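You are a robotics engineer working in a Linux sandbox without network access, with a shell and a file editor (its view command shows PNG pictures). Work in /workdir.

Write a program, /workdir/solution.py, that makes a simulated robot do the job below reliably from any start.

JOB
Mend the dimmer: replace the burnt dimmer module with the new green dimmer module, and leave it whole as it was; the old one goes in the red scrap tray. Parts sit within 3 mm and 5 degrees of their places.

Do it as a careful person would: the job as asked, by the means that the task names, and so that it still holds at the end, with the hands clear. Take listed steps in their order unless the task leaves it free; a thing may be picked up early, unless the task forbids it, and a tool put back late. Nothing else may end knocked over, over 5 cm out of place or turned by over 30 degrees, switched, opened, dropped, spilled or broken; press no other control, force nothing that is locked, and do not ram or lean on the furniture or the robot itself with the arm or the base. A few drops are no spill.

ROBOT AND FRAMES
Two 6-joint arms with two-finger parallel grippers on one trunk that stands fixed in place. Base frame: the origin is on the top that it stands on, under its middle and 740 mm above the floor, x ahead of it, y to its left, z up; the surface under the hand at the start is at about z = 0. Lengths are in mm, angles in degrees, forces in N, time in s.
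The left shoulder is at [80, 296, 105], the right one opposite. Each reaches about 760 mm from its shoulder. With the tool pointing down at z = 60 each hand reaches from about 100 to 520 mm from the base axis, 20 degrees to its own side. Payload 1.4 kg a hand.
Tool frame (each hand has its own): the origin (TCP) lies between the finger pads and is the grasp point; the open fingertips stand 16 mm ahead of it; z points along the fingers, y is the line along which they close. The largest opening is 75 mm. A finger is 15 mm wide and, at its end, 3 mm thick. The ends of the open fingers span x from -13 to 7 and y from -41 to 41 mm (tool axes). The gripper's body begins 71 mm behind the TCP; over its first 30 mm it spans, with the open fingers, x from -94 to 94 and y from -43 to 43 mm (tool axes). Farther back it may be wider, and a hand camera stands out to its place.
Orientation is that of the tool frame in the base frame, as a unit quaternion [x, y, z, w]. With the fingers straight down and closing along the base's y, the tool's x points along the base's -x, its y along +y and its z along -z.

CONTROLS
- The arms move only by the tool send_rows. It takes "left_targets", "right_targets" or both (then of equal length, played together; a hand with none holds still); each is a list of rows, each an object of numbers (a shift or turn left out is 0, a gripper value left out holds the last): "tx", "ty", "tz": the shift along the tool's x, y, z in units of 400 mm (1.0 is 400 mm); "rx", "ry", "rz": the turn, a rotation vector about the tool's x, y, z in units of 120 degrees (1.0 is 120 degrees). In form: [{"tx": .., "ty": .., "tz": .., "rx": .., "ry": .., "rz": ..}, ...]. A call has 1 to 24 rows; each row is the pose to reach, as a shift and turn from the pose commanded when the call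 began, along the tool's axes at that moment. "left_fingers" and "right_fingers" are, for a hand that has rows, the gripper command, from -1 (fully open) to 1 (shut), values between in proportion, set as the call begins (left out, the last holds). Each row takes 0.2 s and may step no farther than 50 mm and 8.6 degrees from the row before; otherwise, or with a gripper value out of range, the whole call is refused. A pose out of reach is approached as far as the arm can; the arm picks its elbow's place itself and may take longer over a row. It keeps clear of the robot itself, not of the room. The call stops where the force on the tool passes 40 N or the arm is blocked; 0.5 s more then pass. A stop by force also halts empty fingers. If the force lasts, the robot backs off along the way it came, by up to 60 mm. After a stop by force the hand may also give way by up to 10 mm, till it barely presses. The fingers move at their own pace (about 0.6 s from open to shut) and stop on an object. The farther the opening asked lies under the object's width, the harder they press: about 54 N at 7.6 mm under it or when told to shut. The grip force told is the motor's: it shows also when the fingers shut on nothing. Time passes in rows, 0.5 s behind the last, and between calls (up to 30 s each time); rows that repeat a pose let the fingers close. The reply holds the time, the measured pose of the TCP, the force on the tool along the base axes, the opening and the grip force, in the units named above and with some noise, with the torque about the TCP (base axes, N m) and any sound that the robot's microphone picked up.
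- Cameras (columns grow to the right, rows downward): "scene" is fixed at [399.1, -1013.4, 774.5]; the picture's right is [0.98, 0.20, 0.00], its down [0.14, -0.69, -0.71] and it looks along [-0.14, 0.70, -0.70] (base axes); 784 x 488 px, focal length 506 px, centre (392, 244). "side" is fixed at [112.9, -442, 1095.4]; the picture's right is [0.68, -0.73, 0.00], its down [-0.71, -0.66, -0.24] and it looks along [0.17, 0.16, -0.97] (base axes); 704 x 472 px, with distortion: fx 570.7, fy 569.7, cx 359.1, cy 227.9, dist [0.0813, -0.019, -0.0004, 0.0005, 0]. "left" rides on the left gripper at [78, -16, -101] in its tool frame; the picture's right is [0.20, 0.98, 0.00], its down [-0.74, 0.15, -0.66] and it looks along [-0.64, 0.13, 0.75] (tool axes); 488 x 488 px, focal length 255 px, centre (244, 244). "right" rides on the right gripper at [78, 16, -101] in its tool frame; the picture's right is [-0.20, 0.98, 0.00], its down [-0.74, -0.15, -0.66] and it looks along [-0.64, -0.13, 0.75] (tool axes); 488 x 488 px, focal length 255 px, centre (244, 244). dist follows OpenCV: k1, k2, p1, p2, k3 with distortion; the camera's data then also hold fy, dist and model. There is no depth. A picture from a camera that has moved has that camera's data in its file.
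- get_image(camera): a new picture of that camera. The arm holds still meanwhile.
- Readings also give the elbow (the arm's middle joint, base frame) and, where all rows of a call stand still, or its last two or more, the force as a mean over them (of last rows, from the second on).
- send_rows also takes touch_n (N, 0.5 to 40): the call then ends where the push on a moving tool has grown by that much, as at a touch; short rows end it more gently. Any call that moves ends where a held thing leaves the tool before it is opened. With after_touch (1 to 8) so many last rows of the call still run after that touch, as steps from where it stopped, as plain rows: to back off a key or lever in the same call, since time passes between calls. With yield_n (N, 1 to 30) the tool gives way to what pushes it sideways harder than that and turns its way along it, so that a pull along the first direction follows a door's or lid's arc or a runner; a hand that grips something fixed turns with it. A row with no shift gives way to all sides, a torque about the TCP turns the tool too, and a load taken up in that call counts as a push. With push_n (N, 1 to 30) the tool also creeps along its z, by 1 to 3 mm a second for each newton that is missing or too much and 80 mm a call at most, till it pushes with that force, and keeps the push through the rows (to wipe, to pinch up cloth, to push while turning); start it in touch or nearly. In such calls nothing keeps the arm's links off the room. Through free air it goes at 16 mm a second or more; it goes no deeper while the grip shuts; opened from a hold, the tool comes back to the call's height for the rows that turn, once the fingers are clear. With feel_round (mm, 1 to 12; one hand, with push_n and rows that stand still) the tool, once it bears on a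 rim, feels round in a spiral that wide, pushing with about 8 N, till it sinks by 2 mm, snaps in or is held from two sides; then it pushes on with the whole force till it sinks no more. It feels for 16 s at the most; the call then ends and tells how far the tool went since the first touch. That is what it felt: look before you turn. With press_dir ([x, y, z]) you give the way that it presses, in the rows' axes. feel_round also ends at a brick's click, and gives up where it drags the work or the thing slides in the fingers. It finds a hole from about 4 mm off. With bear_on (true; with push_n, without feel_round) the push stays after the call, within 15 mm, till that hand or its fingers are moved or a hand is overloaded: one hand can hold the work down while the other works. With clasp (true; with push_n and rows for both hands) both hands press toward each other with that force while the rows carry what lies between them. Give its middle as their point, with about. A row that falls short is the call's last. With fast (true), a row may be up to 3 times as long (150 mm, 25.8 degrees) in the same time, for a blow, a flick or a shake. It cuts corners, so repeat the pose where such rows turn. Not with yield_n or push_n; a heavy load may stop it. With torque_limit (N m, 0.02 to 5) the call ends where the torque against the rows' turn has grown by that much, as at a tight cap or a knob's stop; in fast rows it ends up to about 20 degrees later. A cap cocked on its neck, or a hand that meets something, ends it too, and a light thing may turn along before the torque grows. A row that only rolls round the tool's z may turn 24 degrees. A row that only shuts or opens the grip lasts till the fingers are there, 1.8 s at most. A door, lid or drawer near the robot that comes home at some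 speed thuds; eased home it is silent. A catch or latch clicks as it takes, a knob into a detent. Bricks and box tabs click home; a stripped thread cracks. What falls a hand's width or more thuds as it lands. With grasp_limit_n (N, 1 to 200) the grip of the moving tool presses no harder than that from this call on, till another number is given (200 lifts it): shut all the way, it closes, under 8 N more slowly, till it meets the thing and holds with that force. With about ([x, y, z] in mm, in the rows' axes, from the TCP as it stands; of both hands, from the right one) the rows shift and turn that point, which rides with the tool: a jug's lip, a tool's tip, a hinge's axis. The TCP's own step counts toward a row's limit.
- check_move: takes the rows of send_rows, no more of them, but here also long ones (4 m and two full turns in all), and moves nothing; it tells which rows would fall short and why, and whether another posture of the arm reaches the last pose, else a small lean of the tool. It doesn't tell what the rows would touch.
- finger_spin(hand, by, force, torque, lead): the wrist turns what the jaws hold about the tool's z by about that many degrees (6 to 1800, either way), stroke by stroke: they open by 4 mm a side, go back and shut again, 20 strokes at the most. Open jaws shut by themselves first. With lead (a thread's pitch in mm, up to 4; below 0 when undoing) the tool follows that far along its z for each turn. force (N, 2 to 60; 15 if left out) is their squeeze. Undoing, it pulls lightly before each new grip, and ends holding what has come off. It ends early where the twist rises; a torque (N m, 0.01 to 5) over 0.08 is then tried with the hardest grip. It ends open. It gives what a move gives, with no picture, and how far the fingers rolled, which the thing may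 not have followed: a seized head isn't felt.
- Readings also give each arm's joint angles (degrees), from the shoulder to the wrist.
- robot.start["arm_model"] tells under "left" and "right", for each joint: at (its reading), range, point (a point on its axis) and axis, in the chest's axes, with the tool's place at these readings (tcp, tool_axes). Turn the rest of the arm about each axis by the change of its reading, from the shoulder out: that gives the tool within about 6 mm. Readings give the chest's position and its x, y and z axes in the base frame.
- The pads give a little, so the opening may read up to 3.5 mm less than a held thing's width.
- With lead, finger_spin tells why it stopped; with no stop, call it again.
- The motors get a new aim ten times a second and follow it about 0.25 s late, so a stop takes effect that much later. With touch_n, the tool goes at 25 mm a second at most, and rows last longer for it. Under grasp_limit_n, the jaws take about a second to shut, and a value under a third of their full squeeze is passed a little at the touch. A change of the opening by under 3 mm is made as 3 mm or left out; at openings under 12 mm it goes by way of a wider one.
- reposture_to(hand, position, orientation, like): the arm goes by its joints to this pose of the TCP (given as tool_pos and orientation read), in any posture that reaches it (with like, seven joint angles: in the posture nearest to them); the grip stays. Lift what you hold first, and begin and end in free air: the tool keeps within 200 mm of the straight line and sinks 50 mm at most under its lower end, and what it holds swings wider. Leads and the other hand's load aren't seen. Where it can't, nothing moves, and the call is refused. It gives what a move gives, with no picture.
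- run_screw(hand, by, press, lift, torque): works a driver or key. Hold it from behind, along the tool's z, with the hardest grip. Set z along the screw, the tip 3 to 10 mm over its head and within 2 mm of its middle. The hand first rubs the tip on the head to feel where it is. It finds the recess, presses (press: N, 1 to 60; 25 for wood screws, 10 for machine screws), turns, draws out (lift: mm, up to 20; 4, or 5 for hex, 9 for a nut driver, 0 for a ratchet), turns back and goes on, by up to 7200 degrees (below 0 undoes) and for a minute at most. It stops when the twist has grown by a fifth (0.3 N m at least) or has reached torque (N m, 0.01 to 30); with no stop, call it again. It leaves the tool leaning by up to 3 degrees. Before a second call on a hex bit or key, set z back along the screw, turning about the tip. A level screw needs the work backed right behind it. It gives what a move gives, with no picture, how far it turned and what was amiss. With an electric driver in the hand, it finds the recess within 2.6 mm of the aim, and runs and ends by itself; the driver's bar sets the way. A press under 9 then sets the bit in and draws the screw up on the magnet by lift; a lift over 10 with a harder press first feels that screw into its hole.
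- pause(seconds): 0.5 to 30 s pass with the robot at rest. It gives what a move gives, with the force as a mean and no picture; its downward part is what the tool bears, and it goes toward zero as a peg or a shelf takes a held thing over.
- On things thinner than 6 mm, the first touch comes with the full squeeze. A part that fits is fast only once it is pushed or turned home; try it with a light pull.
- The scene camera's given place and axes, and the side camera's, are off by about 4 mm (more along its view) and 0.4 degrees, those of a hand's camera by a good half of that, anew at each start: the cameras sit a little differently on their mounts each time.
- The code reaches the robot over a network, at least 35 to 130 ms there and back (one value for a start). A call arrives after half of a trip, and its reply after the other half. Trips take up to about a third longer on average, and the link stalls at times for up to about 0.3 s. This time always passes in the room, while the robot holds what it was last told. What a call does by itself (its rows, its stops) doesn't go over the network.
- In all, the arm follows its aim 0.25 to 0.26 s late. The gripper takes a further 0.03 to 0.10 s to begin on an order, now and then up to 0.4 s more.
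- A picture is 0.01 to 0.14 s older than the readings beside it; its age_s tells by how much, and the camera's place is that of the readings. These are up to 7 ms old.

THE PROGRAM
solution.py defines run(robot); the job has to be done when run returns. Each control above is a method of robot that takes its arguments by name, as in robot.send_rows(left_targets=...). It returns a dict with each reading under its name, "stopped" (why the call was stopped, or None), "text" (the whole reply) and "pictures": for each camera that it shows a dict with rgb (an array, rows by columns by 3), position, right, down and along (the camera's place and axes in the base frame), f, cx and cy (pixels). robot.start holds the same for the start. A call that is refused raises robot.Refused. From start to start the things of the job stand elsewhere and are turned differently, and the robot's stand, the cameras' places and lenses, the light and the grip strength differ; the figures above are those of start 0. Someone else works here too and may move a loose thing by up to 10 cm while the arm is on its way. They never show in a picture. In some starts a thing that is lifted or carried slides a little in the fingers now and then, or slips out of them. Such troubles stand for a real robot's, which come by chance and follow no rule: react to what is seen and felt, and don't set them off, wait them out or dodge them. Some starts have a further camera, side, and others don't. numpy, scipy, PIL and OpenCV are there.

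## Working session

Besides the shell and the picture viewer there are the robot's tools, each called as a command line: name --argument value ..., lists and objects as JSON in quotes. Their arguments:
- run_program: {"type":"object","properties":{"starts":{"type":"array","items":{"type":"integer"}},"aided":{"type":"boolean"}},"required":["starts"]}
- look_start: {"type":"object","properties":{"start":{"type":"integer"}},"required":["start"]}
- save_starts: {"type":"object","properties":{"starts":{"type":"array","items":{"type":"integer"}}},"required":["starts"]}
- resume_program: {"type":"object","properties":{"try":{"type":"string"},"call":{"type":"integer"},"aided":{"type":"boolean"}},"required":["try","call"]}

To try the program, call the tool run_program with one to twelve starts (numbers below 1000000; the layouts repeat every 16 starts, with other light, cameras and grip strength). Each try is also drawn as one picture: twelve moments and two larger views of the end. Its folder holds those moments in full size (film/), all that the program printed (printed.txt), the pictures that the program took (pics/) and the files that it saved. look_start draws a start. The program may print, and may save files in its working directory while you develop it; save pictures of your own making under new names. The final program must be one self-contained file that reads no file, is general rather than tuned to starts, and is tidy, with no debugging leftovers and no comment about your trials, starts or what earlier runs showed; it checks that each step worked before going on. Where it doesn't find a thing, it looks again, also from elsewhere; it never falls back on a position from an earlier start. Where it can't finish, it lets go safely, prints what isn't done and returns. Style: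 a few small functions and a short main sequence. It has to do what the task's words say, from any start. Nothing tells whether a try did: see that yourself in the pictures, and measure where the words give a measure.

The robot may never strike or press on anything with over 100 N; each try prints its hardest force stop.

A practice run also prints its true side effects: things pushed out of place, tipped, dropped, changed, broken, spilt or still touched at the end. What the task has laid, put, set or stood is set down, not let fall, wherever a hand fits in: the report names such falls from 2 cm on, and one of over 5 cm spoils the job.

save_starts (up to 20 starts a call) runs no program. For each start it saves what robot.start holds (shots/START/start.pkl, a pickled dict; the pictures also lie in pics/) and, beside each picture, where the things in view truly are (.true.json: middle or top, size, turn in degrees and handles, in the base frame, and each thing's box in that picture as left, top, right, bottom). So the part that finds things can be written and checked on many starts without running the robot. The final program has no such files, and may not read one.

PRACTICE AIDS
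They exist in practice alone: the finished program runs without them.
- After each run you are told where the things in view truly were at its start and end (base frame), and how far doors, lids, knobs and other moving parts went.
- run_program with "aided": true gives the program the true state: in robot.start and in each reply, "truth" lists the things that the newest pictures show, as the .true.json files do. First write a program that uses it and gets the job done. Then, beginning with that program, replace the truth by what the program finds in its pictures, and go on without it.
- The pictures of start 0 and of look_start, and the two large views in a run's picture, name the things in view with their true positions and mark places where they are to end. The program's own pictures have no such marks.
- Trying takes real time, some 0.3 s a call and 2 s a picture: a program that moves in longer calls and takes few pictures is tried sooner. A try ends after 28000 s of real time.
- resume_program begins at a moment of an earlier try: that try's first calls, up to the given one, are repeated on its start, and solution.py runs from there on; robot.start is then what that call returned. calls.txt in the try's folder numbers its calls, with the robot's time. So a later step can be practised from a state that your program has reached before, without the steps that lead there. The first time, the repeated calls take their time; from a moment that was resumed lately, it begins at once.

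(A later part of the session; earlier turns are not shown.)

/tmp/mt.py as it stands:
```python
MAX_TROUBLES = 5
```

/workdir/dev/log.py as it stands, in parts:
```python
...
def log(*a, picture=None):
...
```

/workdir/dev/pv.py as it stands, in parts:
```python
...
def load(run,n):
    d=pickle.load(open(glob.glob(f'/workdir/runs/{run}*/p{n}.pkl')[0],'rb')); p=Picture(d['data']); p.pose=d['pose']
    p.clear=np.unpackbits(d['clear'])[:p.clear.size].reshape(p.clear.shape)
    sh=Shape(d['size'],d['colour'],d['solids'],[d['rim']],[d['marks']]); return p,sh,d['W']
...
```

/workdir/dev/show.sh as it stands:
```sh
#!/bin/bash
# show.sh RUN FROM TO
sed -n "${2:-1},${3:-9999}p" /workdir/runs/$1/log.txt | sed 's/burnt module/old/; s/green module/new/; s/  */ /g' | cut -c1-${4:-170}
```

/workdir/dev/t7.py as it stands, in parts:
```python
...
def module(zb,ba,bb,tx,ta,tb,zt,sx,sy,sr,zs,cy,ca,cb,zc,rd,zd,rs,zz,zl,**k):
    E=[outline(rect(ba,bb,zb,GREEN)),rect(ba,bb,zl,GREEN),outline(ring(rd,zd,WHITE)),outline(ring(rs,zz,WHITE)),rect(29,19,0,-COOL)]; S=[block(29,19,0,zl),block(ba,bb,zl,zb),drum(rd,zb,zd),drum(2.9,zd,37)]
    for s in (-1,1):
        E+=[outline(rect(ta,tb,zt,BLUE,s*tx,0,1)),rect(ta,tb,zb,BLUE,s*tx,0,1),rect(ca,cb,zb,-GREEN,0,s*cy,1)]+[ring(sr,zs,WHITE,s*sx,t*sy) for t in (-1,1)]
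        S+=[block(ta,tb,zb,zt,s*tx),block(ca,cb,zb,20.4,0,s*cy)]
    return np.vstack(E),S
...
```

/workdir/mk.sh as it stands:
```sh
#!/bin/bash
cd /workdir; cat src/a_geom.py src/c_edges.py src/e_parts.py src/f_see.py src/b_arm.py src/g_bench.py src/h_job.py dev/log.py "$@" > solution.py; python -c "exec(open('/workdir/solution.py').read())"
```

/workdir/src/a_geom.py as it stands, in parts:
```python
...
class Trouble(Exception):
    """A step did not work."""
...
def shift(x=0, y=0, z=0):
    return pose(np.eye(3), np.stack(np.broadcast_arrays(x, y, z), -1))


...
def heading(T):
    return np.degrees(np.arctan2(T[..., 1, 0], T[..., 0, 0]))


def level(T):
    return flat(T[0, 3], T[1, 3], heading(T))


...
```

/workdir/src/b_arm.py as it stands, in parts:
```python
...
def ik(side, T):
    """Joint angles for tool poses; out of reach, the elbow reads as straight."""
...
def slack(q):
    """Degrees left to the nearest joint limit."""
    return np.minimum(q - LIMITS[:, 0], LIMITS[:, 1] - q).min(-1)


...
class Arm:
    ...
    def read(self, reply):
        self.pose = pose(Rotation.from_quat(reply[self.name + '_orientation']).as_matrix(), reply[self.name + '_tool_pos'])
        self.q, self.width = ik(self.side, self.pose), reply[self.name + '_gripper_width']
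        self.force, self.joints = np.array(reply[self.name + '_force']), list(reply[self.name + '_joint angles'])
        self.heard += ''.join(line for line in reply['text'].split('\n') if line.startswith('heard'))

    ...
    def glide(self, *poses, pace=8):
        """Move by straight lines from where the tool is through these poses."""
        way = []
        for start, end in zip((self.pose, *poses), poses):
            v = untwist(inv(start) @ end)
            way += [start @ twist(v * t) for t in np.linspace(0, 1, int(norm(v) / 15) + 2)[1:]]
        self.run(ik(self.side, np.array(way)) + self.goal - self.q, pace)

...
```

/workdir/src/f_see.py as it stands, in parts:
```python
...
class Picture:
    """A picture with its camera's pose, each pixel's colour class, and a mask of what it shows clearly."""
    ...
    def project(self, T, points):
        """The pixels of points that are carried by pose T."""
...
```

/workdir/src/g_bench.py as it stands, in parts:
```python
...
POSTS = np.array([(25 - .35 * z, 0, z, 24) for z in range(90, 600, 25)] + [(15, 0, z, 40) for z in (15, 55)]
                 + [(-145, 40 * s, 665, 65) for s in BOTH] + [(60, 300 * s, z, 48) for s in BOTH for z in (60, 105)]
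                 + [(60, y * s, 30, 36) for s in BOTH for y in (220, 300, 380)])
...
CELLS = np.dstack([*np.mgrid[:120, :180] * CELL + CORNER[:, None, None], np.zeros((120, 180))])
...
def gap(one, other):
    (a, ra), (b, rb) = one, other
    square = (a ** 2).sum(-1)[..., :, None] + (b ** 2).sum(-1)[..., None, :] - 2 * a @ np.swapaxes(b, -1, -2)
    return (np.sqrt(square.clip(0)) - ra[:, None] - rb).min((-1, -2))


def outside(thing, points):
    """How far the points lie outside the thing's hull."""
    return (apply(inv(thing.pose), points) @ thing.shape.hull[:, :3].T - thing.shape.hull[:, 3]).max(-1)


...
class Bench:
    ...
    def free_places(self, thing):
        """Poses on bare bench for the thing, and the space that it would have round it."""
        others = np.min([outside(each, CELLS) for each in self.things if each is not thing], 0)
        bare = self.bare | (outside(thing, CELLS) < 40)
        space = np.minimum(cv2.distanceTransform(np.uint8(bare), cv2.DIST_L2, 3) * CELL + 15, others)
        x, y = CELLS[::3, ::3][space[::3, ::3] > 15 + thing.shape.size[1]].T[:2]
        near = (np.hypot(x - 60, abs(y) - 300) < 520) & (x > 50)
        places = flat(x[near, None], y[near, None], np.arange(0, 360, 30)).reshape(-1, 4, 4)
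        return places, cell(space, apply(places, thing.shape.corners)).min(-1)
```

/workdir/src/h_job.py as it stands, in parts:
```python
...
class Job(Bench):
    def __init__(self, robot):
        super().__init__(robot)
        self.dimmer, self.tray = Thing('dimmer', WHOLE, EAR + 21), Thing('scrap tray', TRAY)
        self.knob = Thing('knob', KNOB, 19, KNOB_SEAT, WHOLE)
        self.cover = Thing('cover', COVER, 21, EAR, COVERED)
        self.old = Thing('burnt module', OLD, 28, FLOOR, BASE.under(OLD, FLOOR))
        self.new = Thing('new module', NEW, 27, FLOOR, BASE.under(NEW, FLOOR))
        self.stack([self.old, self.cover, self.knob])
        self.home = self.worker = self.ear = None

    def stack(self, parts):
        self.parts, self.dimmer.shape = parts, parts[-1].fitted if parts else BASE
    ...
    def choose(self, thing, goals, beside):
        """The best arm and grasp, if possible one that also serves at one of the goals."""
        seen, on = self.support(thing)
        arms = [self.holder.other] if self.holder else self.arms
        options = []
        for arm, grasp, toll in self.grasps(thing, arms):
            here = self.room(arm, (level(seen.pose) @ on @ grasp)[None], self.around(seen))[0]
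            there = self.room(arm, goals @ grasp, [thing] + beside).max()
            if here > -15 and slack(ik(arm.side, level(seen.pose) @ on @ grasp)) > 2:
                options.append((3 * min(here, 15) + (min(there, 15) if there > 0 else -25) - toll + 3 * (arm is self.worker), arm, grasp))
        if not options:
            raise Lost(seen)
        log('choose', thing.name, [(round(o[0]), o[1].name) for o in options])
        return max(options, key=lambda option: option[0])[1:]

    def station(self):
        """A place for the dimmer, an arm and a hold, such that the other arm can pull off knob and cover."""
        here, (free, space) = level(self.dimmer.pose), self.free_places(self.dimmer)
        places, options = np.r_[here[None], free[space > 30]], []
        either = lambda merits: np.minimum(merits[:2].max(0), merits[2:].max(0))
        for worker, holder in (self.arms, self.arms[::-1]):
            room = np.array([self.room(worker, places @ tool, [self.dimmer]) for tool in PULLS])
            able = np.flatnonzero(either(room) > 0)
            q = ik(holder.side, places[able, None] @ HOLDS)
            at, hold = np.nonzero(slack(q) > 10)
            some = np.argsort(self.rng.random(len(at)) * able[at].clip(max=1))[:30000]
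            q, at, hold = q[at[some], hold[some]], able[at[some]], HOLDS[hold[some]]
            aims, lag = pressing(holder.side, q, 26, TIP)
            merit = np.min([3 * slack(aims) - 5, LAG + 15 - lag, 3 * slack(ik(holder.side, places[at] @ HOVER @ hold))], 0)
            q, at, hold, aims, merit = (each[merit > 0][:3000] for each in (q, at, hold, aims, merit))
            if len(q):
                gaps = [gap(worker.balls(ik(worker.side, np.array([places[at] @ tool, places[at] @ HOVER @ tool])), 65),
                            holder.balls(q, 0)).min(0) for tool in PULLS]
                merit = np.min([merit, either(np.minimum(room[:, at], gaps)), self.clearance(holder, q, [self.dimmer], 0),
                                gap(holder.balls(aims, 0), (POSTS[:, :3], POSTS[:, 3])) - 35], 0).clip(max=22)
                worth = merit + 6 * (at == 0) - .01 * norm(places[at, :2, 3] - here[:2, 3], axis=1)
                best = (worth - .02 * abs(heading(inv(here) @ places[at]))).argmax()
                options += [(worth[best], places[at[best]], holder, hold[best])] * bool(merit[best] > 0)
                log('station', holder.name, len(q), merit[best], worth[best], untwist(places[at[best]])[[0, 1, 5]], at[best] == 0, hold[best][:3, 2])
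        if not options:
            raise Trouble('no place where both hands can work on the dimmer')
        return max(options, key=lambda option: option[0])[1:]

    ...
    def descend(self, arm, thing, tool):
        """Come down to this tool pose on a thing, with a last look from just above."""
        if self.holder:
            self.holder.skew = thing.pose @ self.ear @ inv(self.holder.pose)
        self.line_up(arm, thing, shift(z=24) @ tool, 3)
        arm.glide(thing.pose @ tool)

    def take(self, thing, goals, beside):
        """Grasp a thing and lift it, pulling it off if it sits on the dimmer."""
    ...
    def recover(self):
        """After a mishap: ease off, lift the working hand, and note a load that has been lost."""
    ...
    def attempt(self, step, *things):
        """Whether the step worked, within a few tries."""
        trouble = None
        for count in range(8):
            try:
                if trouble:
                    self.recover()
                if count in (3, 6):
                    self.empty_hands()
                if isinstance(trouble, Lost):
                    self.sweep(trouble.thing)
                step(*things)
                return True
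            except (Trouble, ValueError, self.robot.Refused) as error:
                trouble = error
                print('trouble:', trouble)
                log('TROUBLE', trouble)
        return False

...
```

```bash
cd /workdir; cat dev/pv.py | head -30; grep -n "new module\|burnt" runs/039_start7/log.txt | grep "\[p" | cut -c1-120; ls runs/039_start7 | head -30
```

```text
"""pv.py run n n ... : draws saved fits"""
exec(open('/workdir/dev/lib.py').read())
def load(run,n):
    d=pickle.load(open(glob.glob(f'/workdir/runs/{run}*/p{n}.pkl')[0],'rb')); p=Picture(d['data']); p.pose=d['pose']
    p.clear=np.unpackbits(d['clear'])[:p.clear.size].reshape(p.clear.shape)
    sh=Shape(d['size'],d['colour'],d['solids'],[d['rim']],[d['marks']]); return p,sh,d['W']
if __name__=='__main__':
    ims=[]
    for n in sys.argv[2:]:
        p,sh,W=load(sys.argv[1],n)
        full=np.ascontiguousarray((p.data['rgb']*(.6+.4*p.clear[...,None])).astype('u1')[...,::-1]); cv2.putText(full,n,(5,25),0,.8,(255,255,255),2)
        try: z=draw(p,sh,W,488)
        except Exception: z=0*full
        ims+=[full,z]
    sheet(ims,4)
80:  held burnt module 0.64 [ 9.94  0.06 24.89] [ 0.56  0.02  0.33  0.22 -0.67 -0.16] [p12]
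94:  spot new module 0.91 [ 323.48 -432.04    0.36   -1.1     1.68   -5.06] [p15]
131:check new module 0.9 [ 0.16  0.17 -0.45  0.5  -0.08 -0.03] [p25]
calls.txt
film
film.png
log.txt
p0.pkl
p1.pkl
p10.pkl
p11.pkl
p12.pkl
p13.pkl
p14.pkl
p15.pkl
p16.pkl
p17.pkl
p18.pkl
p19.pkl
p2.pkl
p20.pkl
p21.pkl
p22.pkl
p23.pkl
p24.pkl
p25.pkl
p26.pkl
p27.pkl
p28.pkl
p29.pkl
p3.pkl
p30.pkl
p31.pkl
```

```bash
cd /workdir; python - <<'E'
import pickle,glob,cv2,numpy as np,re
exec(open('dev/lib.py').read())
ims=[]
for run in ['039_start7','039_start0','039_start3','039_start2']:
    t=open(f'runs/{run}/log.txt').read()
    for pat in (r'spot new module.*\[p(\d+)\]',r'check new module.*\[p(\d+)\]'):
        n=int(re.findall(pat,t)[-1])+(1 if pat.startswith('spot') else 0)
        d=pickle.load(open(f'runs/{run}/p{n}.pkl','rb')); p=Picture(d['data']); p.pose=d['pose']
        c=p.project(d['W'],np.array([[0,0,18.]]))[0].astype(int)
        im=cv2.getRectSubPix(d['data']['rgb'],(150,150),tuple(map(float,c)))
        ims.append(cv2.resize(im[...,::-1],None,fx=2.6,fy=2.6,interpolation=cv2.INTER_CUBIC))
cv2.imwrite('v/m.png',np.vstack([np.hstack(ims[:4]),np.hstack(ims[4:])]))
E
```

```text
(no output)
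```

View /workdir/v/m.png

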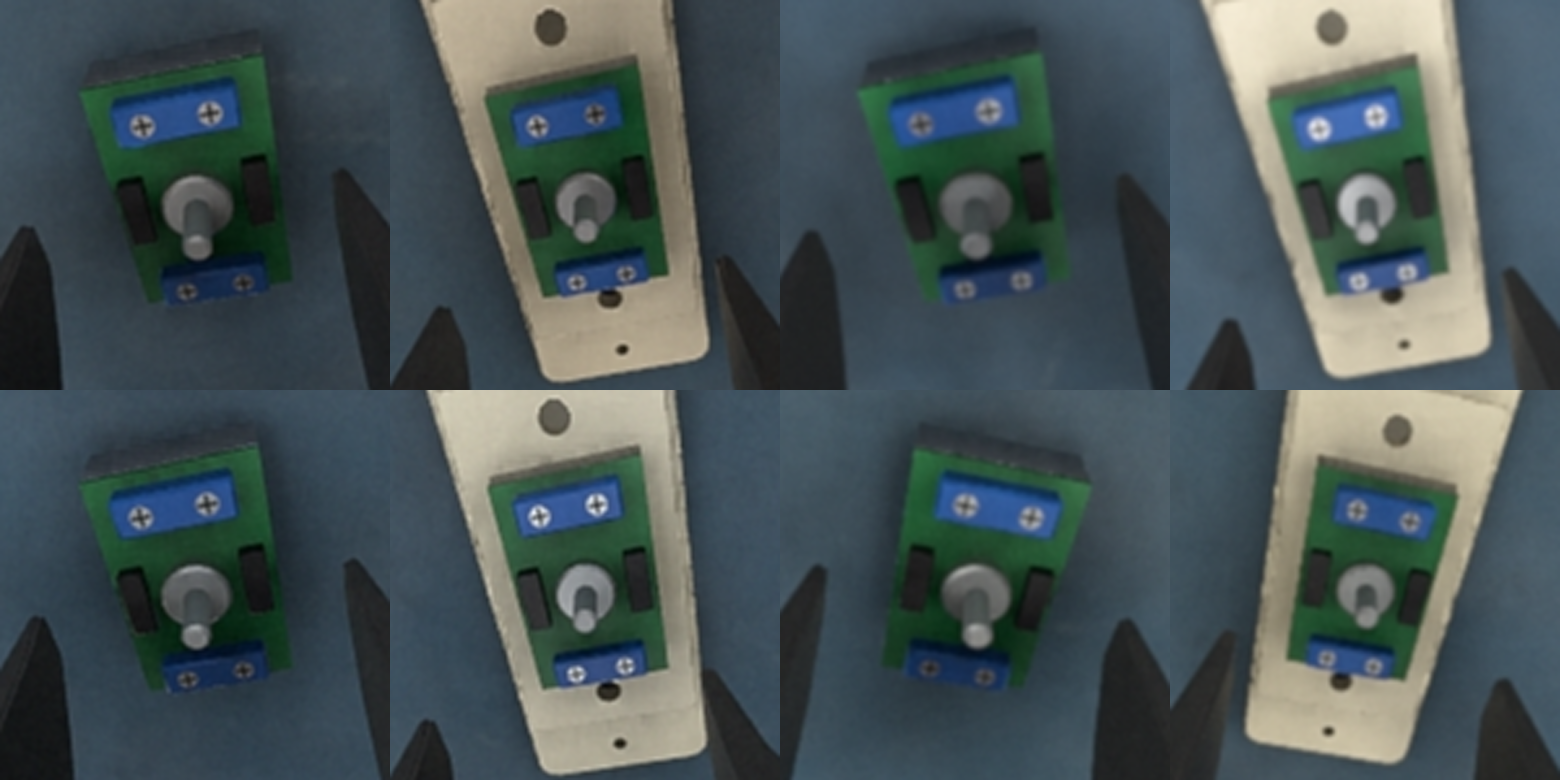

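```bash
cd /workdir; python - <<'E'
p='src/g_bench.py'; s=open(p).read()
s=s.replace("""        others = np.min([outside(each, CELLS) for each in self.things if each is not thing], 0)
""","""        posts = gap((CELLS[..., None, :], np.zeros(1)), (POSTS[:, :3], POSTS[:, 3])) - 20
        others = np.min([posts] + [outside(each, CELLS) for each in self.things if each is not thing], 0)
""")
open(p,'w').write(s)
p='src/h_job.py'; s=open(p).read()
s=s.replace("""        self.home = self.worker = self.ear = None
""","""        self.home = self.worker = self.ear = None
        self.whim = 0    # chance in the choice of grasps and places, which grows as a step keeps failing
""")
s=s.replace("""            if here > -15 and slack(ik(arm.side, level(seen.pose) @ on @ grasp)) > 2:
                options.append((3 * min(here, 15) + (min(there, 15) if there > 0 else -25) - toll + 3 * (arm is self.worker), arm, grasp))
""","""            if here > -22 and slack(ik(arm.side, level(seen.pose) @ on @ grasp)) > 2:
                worth = 3 * min(here, 15) + (min(there, 15) if there > 0 else -25) - toll + 3 * (arm is self.worker)
                options.append((worth + self.whim * self.rng.random(), arm, grasp))
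""")
s=s.replace("""                best = (worth - .02 * abs(heading(inv(here) @ places[at]))).argmax()
""","""                worth += self.whim * self.rng.random(len(at)) / 3
                best = (worth - .02 * abs(heading(inv(here) @ places[at]))).argmax()
""")
s=s.replace("""        arm.glide(thing.pose @ tool)

""","""        arm.glide(thing.pose @ shift(z=9) @ tool)
        if (arm.pose - thing.pose @ tool)[2, 3] > 16:
            raise Trouble(f'the fingers do not pass the {thing.name}')
        arm.glide(thing.pose @ tool)

""")
s=s.replace("""            try:
                if trouble:
                    self.recover()
""","""            self.whim = 15 * max(0, count - 1)
            try:
                if trouble:
                    self.recover()
""")
open(p,'w').write(s)
E
./mk.sh; (python dev/dry.py 0 1 2 3 4 5 6 7 > /tmp/d1.txt 2>&1 &  python dev/dry.py 8 9 10 11 12 13 14 15 > /tmp/d2.txt 2>&1; wait); cat /tmp/d1.txt /tmp/d2.txt | grep -v "choose\|station\|park knob\|park cover" | cut -c1-150; grep -A12 "layout 2" /tmp/d1.txt | grep "new module"
```

```text
== layout 0
    park dimmer 150.3 [ 390. -540.    0.   -0.   -0. -120.]
    park dimmer 152.85 [ 240. -210.    0.    0.    0.  -60.]
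   rows 1698 sim s 339.6 cpu 6.3 least arm/post/leaflet [ 9.46 41.62 34.92] high 17
== layout 1
   rows 1409 sim s 281.8 cpu 6.2 least arm/post/leaflet [15.32 45.92 21.55] high 17
== layout 2
   HIT right [455.  65. -30.] ['survey', 'rest', 'back_off', 'run'] [ 402.4  -246.48  124.7 ]
   HIT right [464.  65.  -4.] ['survey', 'rest', 'back_off', 'run'] [ 398.13 -270.68  141.91]
    park new module 150.48 [180.  60.   0.   0.   0. 120.]
   rows 1547 sim s 309.40000000000003 cpu 6.4 least arm/post/leaflet [ 11.07   9.94 -29.88] high 107
== layout 3
   rows 1483 sim s 296.6 cpu 6.4 least arm/post/leaflet [11.52 32.28  2.86] high 17
== layout 4
    park burnt module 120.67 [ 270.  270.    0.   -0.   -0. -150.]
   rows 1586 sim s 317.20000000000005 cpu 6.6 least arm/post/leaflet [11.93 43.46 11.82] high 37
== layout 5
    park dimmer 152.41 [ 270. -330.    0.   -0.   -0.  -90.]
    park dimmer 154.1 [330. -90.   0.   0.   0. -60.]
   rows 1695 sim s 339.0 cpu 7.5 least arm/post/leaflet [ 9.89 44.37 44.36] high 36
== layout 6
   rows 1394 sim s 278.8 cpu 7.4 least arm/post/leaflet [10.02 46.84 47.75] high 33
== layout 7
   rows 1237 sim s 247.4 cpu 6.6 least arm/post/leaflet [ 9.6  46.27  1.91] high 88
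== layout 8
   rows 1450 sim s 290.0 cpu 6.3 least arm/post/leaflet [ 6.67 37.94  1.74] high 17
== layout 9
   rows 1302 sim s 260.40000000000003 cpu 5.4 least arm/post/leaflet [ 9.78 32.22  1.7 ] high 100
== layout 10
   rows 1482 sim s 296.40000000000003 cpu 7.8 least arm/post/leaflet [11.01 43.7  37.19] high 33
== layout 11
   HIT left [456.  56. -14.] ['survey', 'rest', 'back_off', 'run'] [282.72 320.68 128.2 ]
   rows 1705 sim s 341.0 cpu 7.9 least arm/post/leaflet [  9.04  20.04 -14.49] high 188
== layout 12
   rows 1147 sim s 229.4 cpu 6.9 least arm/post/leaflet [ 8.84 49.37 35.55] high 53
== layout 13
    park dimmer 153.18 [360. 270.   0.   0.   0.  60.]
    park dimmer 151.98 [300. 180.   0.   0.   0.  90.]
   rows 1649 sim s 329.8 cpu 8.0 least arm/post/leaflet [17.26 49.37 90.15] high 39
== layout 14
   rows 1377 sim s 275.40000000000003 cpu 5.8 least arm/post/leaflet [10.18 49.03 58.64] high 31
== layout 15
   rows 1327 sim s 265.40000000000003 cpu 5.6 least arm/post/leaflet [11.06 49.37 51.25] high 17
    choose new module [(-56, 'left'), (-76, 'left'), (-56, 'right'), (-65, 'right')]
```

```bash
cd /workdir; echo "MAX_TROUBLES = 6" > /tmp/mt.py; ./mk.sh /tmp/mt.py
```

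```text
(no output)
```

run_program --starts '[18,8,10,11,13,14,15,22]' --aided true

```text
start 18: the program ran to its end; ended at 484 s after 247 calls; force stops 0; side effects: none; picture: runs/041_start18/film.png
truly, at the start (base frame, mm): dimmer base middle [284.0, 252.0, 6.0], turned -55.0 degrees; green dimmer module middle [100.0, 54.0, 20.0], turned 103.0 degrees; dimmer cover middle [284.0, 252.0, 21.0], turned -55.0 degrees; dimmer knob middle [284.0, 252.0, 43.0], turned -55.0 degrees; red scrap tray top [503.0, 394.0, 4.0], turned -135.0 degrees; scrap tray middle [503.0, 394.0, 15.0], turned -135.0 degrees; leaflet middle [551.0, -29.0, 133.0], turned -150.0 degrees; bench bin middle [274.0, -458.0, 30.0], turned -133.0 degrees
truly, at the end (base frame, mm): dimmer base middle [285.0, 249.0, 6.0], turned -55.0 degrees; green dimmer module middle [285.0, 249.0, 24.0], turned 125.0 degrees; dimmer cover middle [285.0, 249.0, 21.0], turned -55.0 degrees; dimmer knob middle [285.0, 249.0, 43.0], turned -54.0 degrees; burnt dimmer module middle [492.0, 382.0, 24.0], turned 105.0 degrees; red scrap tray top [503.0, 394.0, 4.0], turned -135.0 degrees; bench bin middle [274.0, -458.0, 30.0], turned -133.0 degrees; leaflet middle [551.0, -29.0, 133.0], turned -150.0 degrees; scrap tray middle [503.0, 394.0, 15.0], turned -135.0 degrees
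calls 247 clock 483.5

start 8: the program ran to its end; ended at 436 s after 226 calls; force stops 0; side effects: none; picture: runs/041_start8/film.png
truly, at the start (base frame, mm): dimmer base middle [337.0, -217.0, 6.0], turned -112.0 degrees; green dimmer module middle [398.0, -437.0, 20.0], turned 120.0 degrees; dimmer cover middle [337.0, -217.0, 21.0], turned -112.0 degrees; dimmer knob middle [337.0, -217.0, 43.0], turned -112.0 degrees; red scrap tray top [183.0, 23.0, 4.0], turned -32.0 degrees; masking tape middle [359.0, 274.0, 13.0], turned 39.0 degrees; bench bin middle [246.0, 416.0, 30.0], turned -47.0 degrees; leaflet middle [567.0, -46.0, 133.0], turned -48.0 degrees; scrap tray middle [183.0, 23.0, 15.0], turned -32.0 degrees
truly, at the end (base frame, mm): dimmer base middle [333.0, -218.0, 6.0], turned -111.0 degrees; green dimmer module middle [333.0, -218.0, 24.0], turned -111.0 degrees; dimmer cover middle [333.0, -218.0, 21.0], turned -111.0 degrees; dimmer knob middle [333.0, -218.0, 43.0], turned -110.0 degrees; burnt dimmer module middle [183.0, 19.0, 24.0], turned -1.0 degrees; red scrap tray top [183.0, 23.0, 4.0], turned -32.0 degrees; masking tape middle [359.0, 274.0, 13.0], turned 39.0 degrees; scrap tray middle [183.0, 23.0, 15.0], turned -32.0 degrees; leaflet middle [567.0, -46.0, 133.0], turned -48.0 degrees
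calls 226 clock 436.4

start 10: the program ran to its end; ended at 525 s after 255 calls; force stops 0; side effects: none; picture: runs/041_start10/film.png
truly, at the start (base frame, mm): dimmer base middle [400.0, -76.0, 6.0], turned -96.0 degrees; green dimmer module middle [235.0, -141.0, 20.0], turned -156.0 degrees; dimmer cover middle [400.0, -76.0, 21.0], turned -96.0 degrees; dimmer knob middle [400.0, -76.0, 43.0], turned -96.0 degrees; red scrap tray top [265.0, 319.0, 4.0], turned -66.0 degrees; scrap tray middle [265.0, 319.0, 15.0], turned -66.0 degrees; leaflet middle [579.0, -84.0, 133.0], turned -91.0 degrees; masking tape middle [698.0, 290.0, 13.0], turned -6.0 degrees; bench bin middle [718.0, 470.0, 30.0], turned -92.0 degrees; bench bin middle [718.0, -530.0, 30.0], turned -88.0 degrees
truly, at the end (base frame, mm): dimmer base middle [395.0, -78.0, 6.0], turned -96.0 degrees; green dimmer module middle [395.0, -79.0, 24.0], turned -96.0 degrees; dimmer cover middle [395.0, -78.0, 21.0], turned -96.0 degrees; dimmer knob middle [395.0, -78.0, 43.0], turned -96.0 degrees; burnt dimmer module middle [264.0, 321.0, 24.0], turned -66.0 degrees; red scrap tray top [265.0, 319.0, 4.0], turned -66.0 degrees; scrap tray middle [265.0, 319.0, 15.0], turned -66.0 degrees
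calls 255 clock 525.4

start 11: the program ran to its end; ended at 556 s after 263 calls; force stops 0; side effects: none; picture: runs/041_start11/film.png
truly, at the start (base frame, mm): dimmer base middle [372.0, -249.0, 6.0], turned -109.0 degrees; green dimmer module middle [484.0, -344.0, 20.0], turned 158.0 degrees; dimmer cover middle [372.0, -249.0, 21.0], turned -109.0 degrees; dimmer knob middle [372.0, -249.0, 43.0], turned -109.0 degrees; red scrap tray top [278.0, -85.0, 4.0], turned 33.0 degrees; masking tape middle [288.0, 416.0, 13.0], turned 39.0 degrees; scrap tray middle [278.0, -85.0, 15.0], turned 33.0 degrees; leaflet middle [506.0, 69.0, 133.0], turned -43.0 degrees
truly, at the end (base frame, mm): dimmer base middle [378.0, -248.0, 6.0], turned -109.0 degrees; green dimmer module middle [378.0, -248.0, 24.0], turned -109.0 degrees; dimmer cover middle [378.0, -248.0, 21.0], turned -109.0 degrees; dimmer knob middle [378.0, -248.0, 43.0], turned -109.0 degrees; burnt dimmer module middle [263.0, -90.0, 24.0], turned -177.0 degrees; red scrap tray top [278.0, -85.0, 4.0], turned 33.0 degrees; masking tape middle [288.0, 416.0, 13.0], turned 39.0 degrees; bench bin middle [175.0, 557.0, 30.0], turned -47.0 degrees; leaflet middle [506.0, 69.0, 133.0], turned -43.0 degrees
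L108 fit the new module | trouble: the new module has moved
L135 fit the new module | trouble: the dimmer is not where it was seen
calls 263 clock 556.1

start 13: the program ran to its end; ended at 441 s after 227 calls; force stops 0; side effects: none; picture: runs/041_start13/film.png
truly, at the start (base frame, mm): dimmer base middle [365.0, 284.0, 6.0], turned 24.0 degrees; green dimmer module middle [435.0, 413.0, 20.0], turned -78.0 degrees; dimmer cover middle [365.0, 284.0, 21.0], turned 24.0 degrees; dimmer knob middle [365.0, 284.0, 43.0], turned 24.0 degrees; red scrap tray top [134.0, 113.0, 4.0], turned 71.0 degrees; scrap tray middle [134.0, 113.0, 15.0], turned 71.0 degrees; leaflet middle [66.0, 574.0, 133.0], turned 42.0 degrees
truly, at the end (base frame, mm): dimmer base middle [359.0, 280.0, 6.0], turned 24.0 degrees; green dimmer module middle [359.0, 280.0, 24.0], turned 24.0 degrees; dimmer cover middle [359.0, 280.0, 21.0], turned 23.0 degrees; dimmer knob middle [359.0, 280.0, 43.0], turned 23.0 degrees; burnt dimmer module middle [133.0, 118.0, 24.0], turned -48.0 degrees; red scrap tray top [134.0, 113.0, 4.0], turned 71.0 degrees; leaflet middle [66.0, 574.0, 133.0], turned 42.0 degrees
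calls 227 clock 441.3

start 14: the program ran to its end; ended at 402 s after 212 calls; force stops 0; side effects: none; picture: runs/041_start14/film.png
truly, at the start (base frame, mm): dimmer base middle [220.0, 228.0, 6.0], turned -112.0 degrees; green dimmer module middle [408.0, 60.0, 20.0], turned 39.0 degrees; dimmer cover middle [220.0, 228.0, 21.0], turned -112.0 degrees; dimmer knob middle [220.0, 228.0, 43.0], turned -112.0 degrees; red scrap tray top [258.0, 492.0, 4.0], turned -80.0 degrees; leaflet middle [629.0, 170.0, 133.0], turned -78.0 degrees; scrap tray middle [258.0, 492.0, 15.0], turned -80.0 degrees; bench bin middle [718.0, -330.0, 30.0], turned -88.0 degrees; masking tape middle [698.0, 490.0, 13.0], turned -6.0 degrees
truly, at the end (base frame, mm): dimmer base middle [217.0, 227.0, 6.0], turned -112.0 degrees; green dimmer module middle [217.0, 227.0, 24.0], turned 68.0 degrees; dimmer cover middle [217.0, 227.0, 21.0], turned -112.0 degrees; dimmer knob middle [217.0, 227.0, 43.0], turned -111.0 degrees; burnt dimmer module middle [259.0, 493.0, 24.0], turned 101.0 degrees; red scrap tray top [258.0, 492.0, 4.0], turned -80.0 degrees; scrap tray middle [258.0, 492.0, 15.0], turned -80.0 degrees
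calls 212 clock 402.1

start 15: the program ran to its end; ended at 411 s after 219 calls; force stops 0; side effects: none; picture: runs/041_start15/film.png
truly, at the start (base frame, mm): dimmer base middle [396.0, -173.0, 6.0], turned 14.0 degrees; green dimmer module middle [292.0, -252.0, 20.0], turned 173.0 degrees; dimmer cover middle [396.0, -173.0, 21.0], turned 14.0 degrees; dimmer knob middle [396.0, -173.0, 43.0], turned 14.0 degrees; red scrap tray top [200.0, 18.0, 4.0], turned -83.0 degrees; masking tape middle [359.0, 345.0, 13.0], turned 39.0 degrees; bench bin middle [246.0, 486.0, 30.0], turned -47.0 degrees; scrap tray middle [200.0, 18.0, 15.0], turned -83.0 degrees; leaflet middle [576.0, 16.0, 133.0], turned -57.0 degrees; bench bin middle [69.0, 663.0, 30.0], turned -43.0 degrees
truly, at the end (base frame, mm): dimmer base middle [393.0, -171.0, 6.0], turned 14.0 degrees; green dimmer module middle [394.0, -171.0, 24.0], turned -166.0 degrees; dimmer cover middle [393.0, -171.0, 21.0], turned 14.0 degrees; dimmer knob middle [393.0, -171.0, 43.0], turned 15.0 degrees; burnt dimmer module middle [199.0, 19.0, 24.0], turned -24.0 degrees; red scrap tray top [200.0, 18.0, 4.0], turned -83.0 degrees; masking tape middle [359.0, 345.0, 13.0], turned 39.0 degrees; bench bin middle [246.0, 486.0, 30.0], turned -47.0 degrees; scrap tray middle [200.0, 18.0, 15.0], turned -83.0 degrees
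calls 219 clock 410.6

start 22: the program ran to its end; ended at 459 s after 236 calls; force stops 0; side effects: none; picture: runs/041_start22/film.png
truly, at the start (base frame, mm): dimmer base middle [229.0, -214.0, 6.0], turned -121.0 degrees; green dimmer module middle [314.0, -373.0, 20.0], turned -150.0 degrees; dimmer cover middle [229.0, -214.0, 21.0], turned -121.0 degrees; dimmer knob middle [229.0, -214.0, 43.0], turned -121.0 degrees; red scrap tray top [344.0, 290.0, 4.0], turned -102.0 degrees; scrap tray middle [344.0, 290.0, 15.0], turned -102.0 degrees; masking tape middle [698.0, 290.0, 13.0], turned -6.0 degrees; leaflet middle [600.0, -13.0, 133.0], turned -102.0 degrees; bench bin middle [718.0, 470.0, 30.0], turned -92.0 degrees; bench bin middle [718.0, -530.0, 30.0], turned -88.0 degrees
truly, at the end (base frame, mm): dimmer base middle [226.0, -212.0, 6.0], turned -120.0 degrees; green dimmer module middle [227.0, -212.0, 24.0], turned -120.0 degrees; dimmer cover middle [226.0, -212.0, 21.0], turned -121.0 degrees; dimmer knob middle [226.0, -212.0, 43.0], turned -119.0 degrees; burnt dimmer module middle [351.0, 289.0, 24.0], turned -72.0 degrees; red scrap tray top [344.0, 290.0, 4.0], turned -102.0 degrees; scrap tray middle [344.0, 290.0, 15.0], turned -102.0 degrees
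L141 fit the cover | trouble: the cover has moved
calls 236 clock 459.4
```

```bash
cd /workdir; dev/show.sh 041_start11 100 160 200 | grep -v "^ true"; echo;  dev/show.sh 041_start11 126 140 200 | grep "^ true"; echo; dev/show.sh 041_start22 134 146 200
```

```text
 spot scrap tray 1.0 [ 276.97 -81.73 5.17 -1.11 -0.77 -144.92] [p16]
STEP fit the new module call 117 t 248.9
choose new module [(14, 'right'), (40, 'right'), (25, 'right'), (-55, 'right')] 
 travel left spread 20 least 28.23 ends 29.63 high 0.0 
 travel right spread 20 least 29.37 ends 29.37 high 0.0 
 spot new module 0.82 [ 496.79 -417.53 8.89 0.68 -4.12 -27.47] [p17]
trouble: the new module has moved
 at call 122
choose new module [(43, 'right'), (28, 'right'), (-52, 'right')] 
 travel right spread 20 least 22.28 ends 22.28 high 0.0 
 spot new module 0.91 [ 497.68 -424.78 7.5 -0.66 -4.84 -27.17] [p18]
 offset 0.97 [ 1.11 0.22 48.1 0.05 160.11 -0. ] [ 0.1 -0.6 1.8] [p19]
 miss [ 0.06 -0.22 -3.1 -0.01 -0.11 -0.03] 
take new module right 37.3 [ 0.82 -1.01 1.24 0.68 -0.16 0.1 ] 
 held new module 0.67 [ 9.02 0.07 24.03] [-0.53 -1.21 -0.11 1.24 -0.45 0.14] 
 travel right spread 20 least 17.51 ends 17.51 high 35.18 
 held new module 0.75 [ 9.64 0.12 23.45] [-0.78 0.07 0.33 -0.06 0.46 0.16] 
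 spot dimmer 0.59 [ 318.37 188.39 33.15 -2.58 -1.34 -108.47] [p20]
 travel right spread 20 least 15.04 ends 15.04 high 0.0 
 held new module 0.64 [ 9.37 0.07 23.7 ] [ 0.33 -0.06 -0.14 -0.07 -0.2 -0.14] [p21]
 spot dimmer 0.9 [188.07 92.48 7.83 4.48 1.97 -60.82] [p22]
 travel right spread 20 least 8.08 ends 8.08 high 0.0 
 held new module 0.71 [ 9.68 0.05 23.32] [-0.42 -0. 0.25 -0.08 0.15 -0.02] 
 offset 0.75 [ 1.68 5.58 14.3 -9.23 -13.69 178.65] [-0.1 -0.3 2.6] [p23]
 spot dimmer 0.48 [ 329.26 212.05 29.92 -4.92 1.58 -115. ] [p24]
trouble: the dimmer is not where it was seen
 at call 142
 travel right spread 20 least 9.27 ends 9.27 high 0.0 
 held new module 0.68 [ 9.44 0.05 23.62] [ 0.33 -0.01 -0.2 0.06 -0.16 -0.08] 
 spot dimmer 0.99 [185.29 93.46 11.09 5.85 3.14 -61.18] [p25]
 travel right spread 20 least 2.93 ends 2.93 high 0.0 
 held new module 0.72 [ 9.59 0.11 23.45] [-0.2 0.06 0.11 0.08 0.09 0.04] 
 offset 1.0 [ 6.93 2.16 15.68 -9.29 -13.15 178.83] [0.9 0.6 0.5] [p26]
 miss [ 3.42 -1.05 6.57 -0.63 -0.02 -0.05] 
 held new module 0.66 [ 9.48 0.12 23.58] [ 0.15 0. -0.09 0.12 -0.04 -0.01] 
 offset 1.0 [ 3.73 2.87 21.34 -9.5 -14.35 178.4 ] [0.7 1.1 0.5] [p27]
 miss [ 0.81 0.48 0.78 0.13 -0.19 0.3 ] 
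 held new module 0.7 [ 9.85 0.48 23.2 ] [-0.47 0.37 0.22 0.66 0.28 0.01] 
 offset 0.96 [ 0.17 -0.3 4.84 0.41 -0.59 -179.98] [ 0.4 -0.7 3. ] [p28]
 travel right spread 20 least 28.25 ends 28.25 high 0.0 
 spot dimmer 0.94 [177.45 102.55 13.72 6.22 2.49 -61.4 ] [p29]
check new module 0.88 [ 0.46 -0.43 0.44 -0.91 -0.18 0.1 ] [p30]
STEP fit the cover call 158 t 336.0
choose cover [(8, 'left'), (-78, 'left'), (22, 'left'), (-58, 'left'), (-121, 'left'), (-16, 'right'), (-63, 'right')] 

 true: base [197 68 6] y-60 t0 | new [259 80 40] y-56 t5 | cover [182 210 13] y-92 t0 | knob [237 327 9] y27 t0 | old [263 -90 24] y-177 t0
 true: base [197 68 6] y-60 t0 | new [259 80 40] y-56 t5 | cover [182 210 13] y-92 t0 | knob [237 327 9] y27 t0 | old [263 -90 24] y-177 t0
 true: base [197 68 6] y-60 t0 | new [203 64 33] y-61 t11 | cover [182 210 13] y-92 t0 | knob [237 327 9] y27 t0 | old [263 -90 24] y-177 t0
 true: base [197 68 6] y-60 t0 | new [203 64 33] y-61 t11 | cover [182 210 13] y-92 t0 | knob [237 327 9] y27 t0 | old [263 -90 24] y-177 t0
 true: base [197 68 6] y-60 t0 | new [203 64 33] y-61 t11 | cover [182 210 13] y-92 t0 | knob [237 327 9] y27 t0 | old [263 -90 24] y-177 t0

 travel right spread 0 least 24.12 ends 30.13 high 0.0 
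 spot cover 0.98 [ 177.19 -86.92 2.37 -1. 0.89 -149.18] [p24]
 true: base [ 298 -175 6] y-123 t0 | new [ 298 -174 24] y-123 t0 | cover [178 -88 13] y-153 t0 | knob [ 421 -329 9] y-123 t0 | old [351 289 24] y-72 t0
 offset 0.08 [ 2.55 9.29 43.23 179.9 0.16 0.45] [ 0.4 -0.1 1.7] [p25]
 true: base [ 298 -175 6] y-123 t0 | new [ 298 -174 24] y-123 t0 | cover [176 3 13] y-152 t0 | knob [ 421 -329 9] y-123 t0 | old [351 289 24] y-72 t0
 spot cover 0.75 [ 167.99 16.07 -10.31 -1.09 1.36 -147.89] [p26]
 true: base [ 298 -175 6] y-123 t0 | new [ 298 -174 24] y-123 t0 | cover [176 3 13] y-152 t0 | knob [ 421 -329 9] y-123 t0 | old [351 289 24] y-72 t0
trouble: the cover has moved
 at call 146
 true: base [ 298 -175 6] y-123 t0 | new [ 298 -174 24] y-123 t0 | cover [176 3 13] y-152 t0 | knob [ 421 -329 9] y-123 t0 | old [351 289 24] y-72 t0
choose cover [(-34, 'left'), (20, 'left'), (0, 'left'), (-2, 'left'), (25, 'left'), (-60, 'left'), (-16, 'left'), (63, 'right'), (-39, 'right')] 
 travel right spread 20 least 37.39 ends 37.39 high 0.0 
 spot cover 0.99 [ 175.01 3.49 3.52 -1.01 0.53 -147.99] [p27]
```

save_starts --starts '[137,5230,17461,99812,123457,250003,333334,404041,500000,512347,600013,654322,700007,777771,808088,864209,900004,931415,987654,999999]'

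```text
shots/137: start.pkl, pics/000_scene.true.json, pics/000_right.true.json, pics/000_left.true.json, pics/000_side.true.json
shots/5230: start.pkl, pics/000_scene.true.json, pics/000_right.true.json, pics/000_left.true.json, pics/000_side.true.json
shots/17461: start.pkl, pics/000_scene.true.json, pics/000_right.true.json, pics/000_left.true.json, pics/000_side.true.json
shots/99812: start.pkl, pics/000_scene.true.json, pics/000_right.true.json, pics/000_left.true.json, pics/000_side.true.json
shots/123457: start.pkl, pics/000_scene.true.json, pics/000_right.true.json, pics/000_left.true.json, pics/000_side.true.json
shots/250003: start.pkl, pics/000_scene.true.json, pics/000_right.true.json, pics/000_left.true.json, pics/000_side.true.json
shots/333334: start.pkl, pics/000_scene.true.json, pics/000_right.true.json, pics/000_left.true.json, pics/000_side.true.json
shots/404041: start.pkl, pics/000_scene.true.json, pics/000_right.true.json, pics/000_left.true.json, pics/000_side.true.json
shots/500000: start.pkl, pics/000_scene.true.json, pics/000_right.true.json, pics/000_left.true.json, pics/000_side.true.json
shots/512347: start.pkl, pics/000_scene.true.json, pics/000_right.true.json, pics/000_left.true.json, pics/000_side.true.json
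shots/600013: start.pkl, pics/000_scene.true.json, pics/000_right.true.json, pics/000_left.true.json, pics/000_side.true.json
shots/654322: start.pkl, pics/000_scene.true.json, pics/000_right.true.json, pics/000_left.true.json, pics/000_side.true.json
shots/700007: start.pkl, pics/000_scene.true.json, pics/000_right.true.json, pics/000_left.true.json, pics/000_side.true.json
shots/777771: start.pkl, pics/000_scene.true.json, pics/000_right.true.json, pics/000_left.true.json, pics/000_side.true.json
shots/808088: start.pkl, pics/000_scene.true.json, pics/000_right.true.json, pics/000_left.true.json, pics/000_side.true.json
shots/864209: start.pkl, pics/000_scene.true.json, pics/000_right.true.json, pics/000_left.true.json, pics/000_side.true.json
shots/900004: start.pkl, pics/000_scene.true.json, pics/000_right.true.json, pics/000_left.true.json, pics/000_side.true.json
shots/931415: start.pkl, pics/000_scene.true.json, pics/000_right.true.json, pics/000_left.true.json, pics/000_side.true.json
shots/987654: start.pkl, pics/000_scene.true.json, pics/000_right.true.json, pics/000_left.true.json, pics/000_side.true.json
shots/999999: start.pkl, pics/000_scene.true.json, pics/000_right.true.json, pics/000_left.true.json, pics/000_side.true.json
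```

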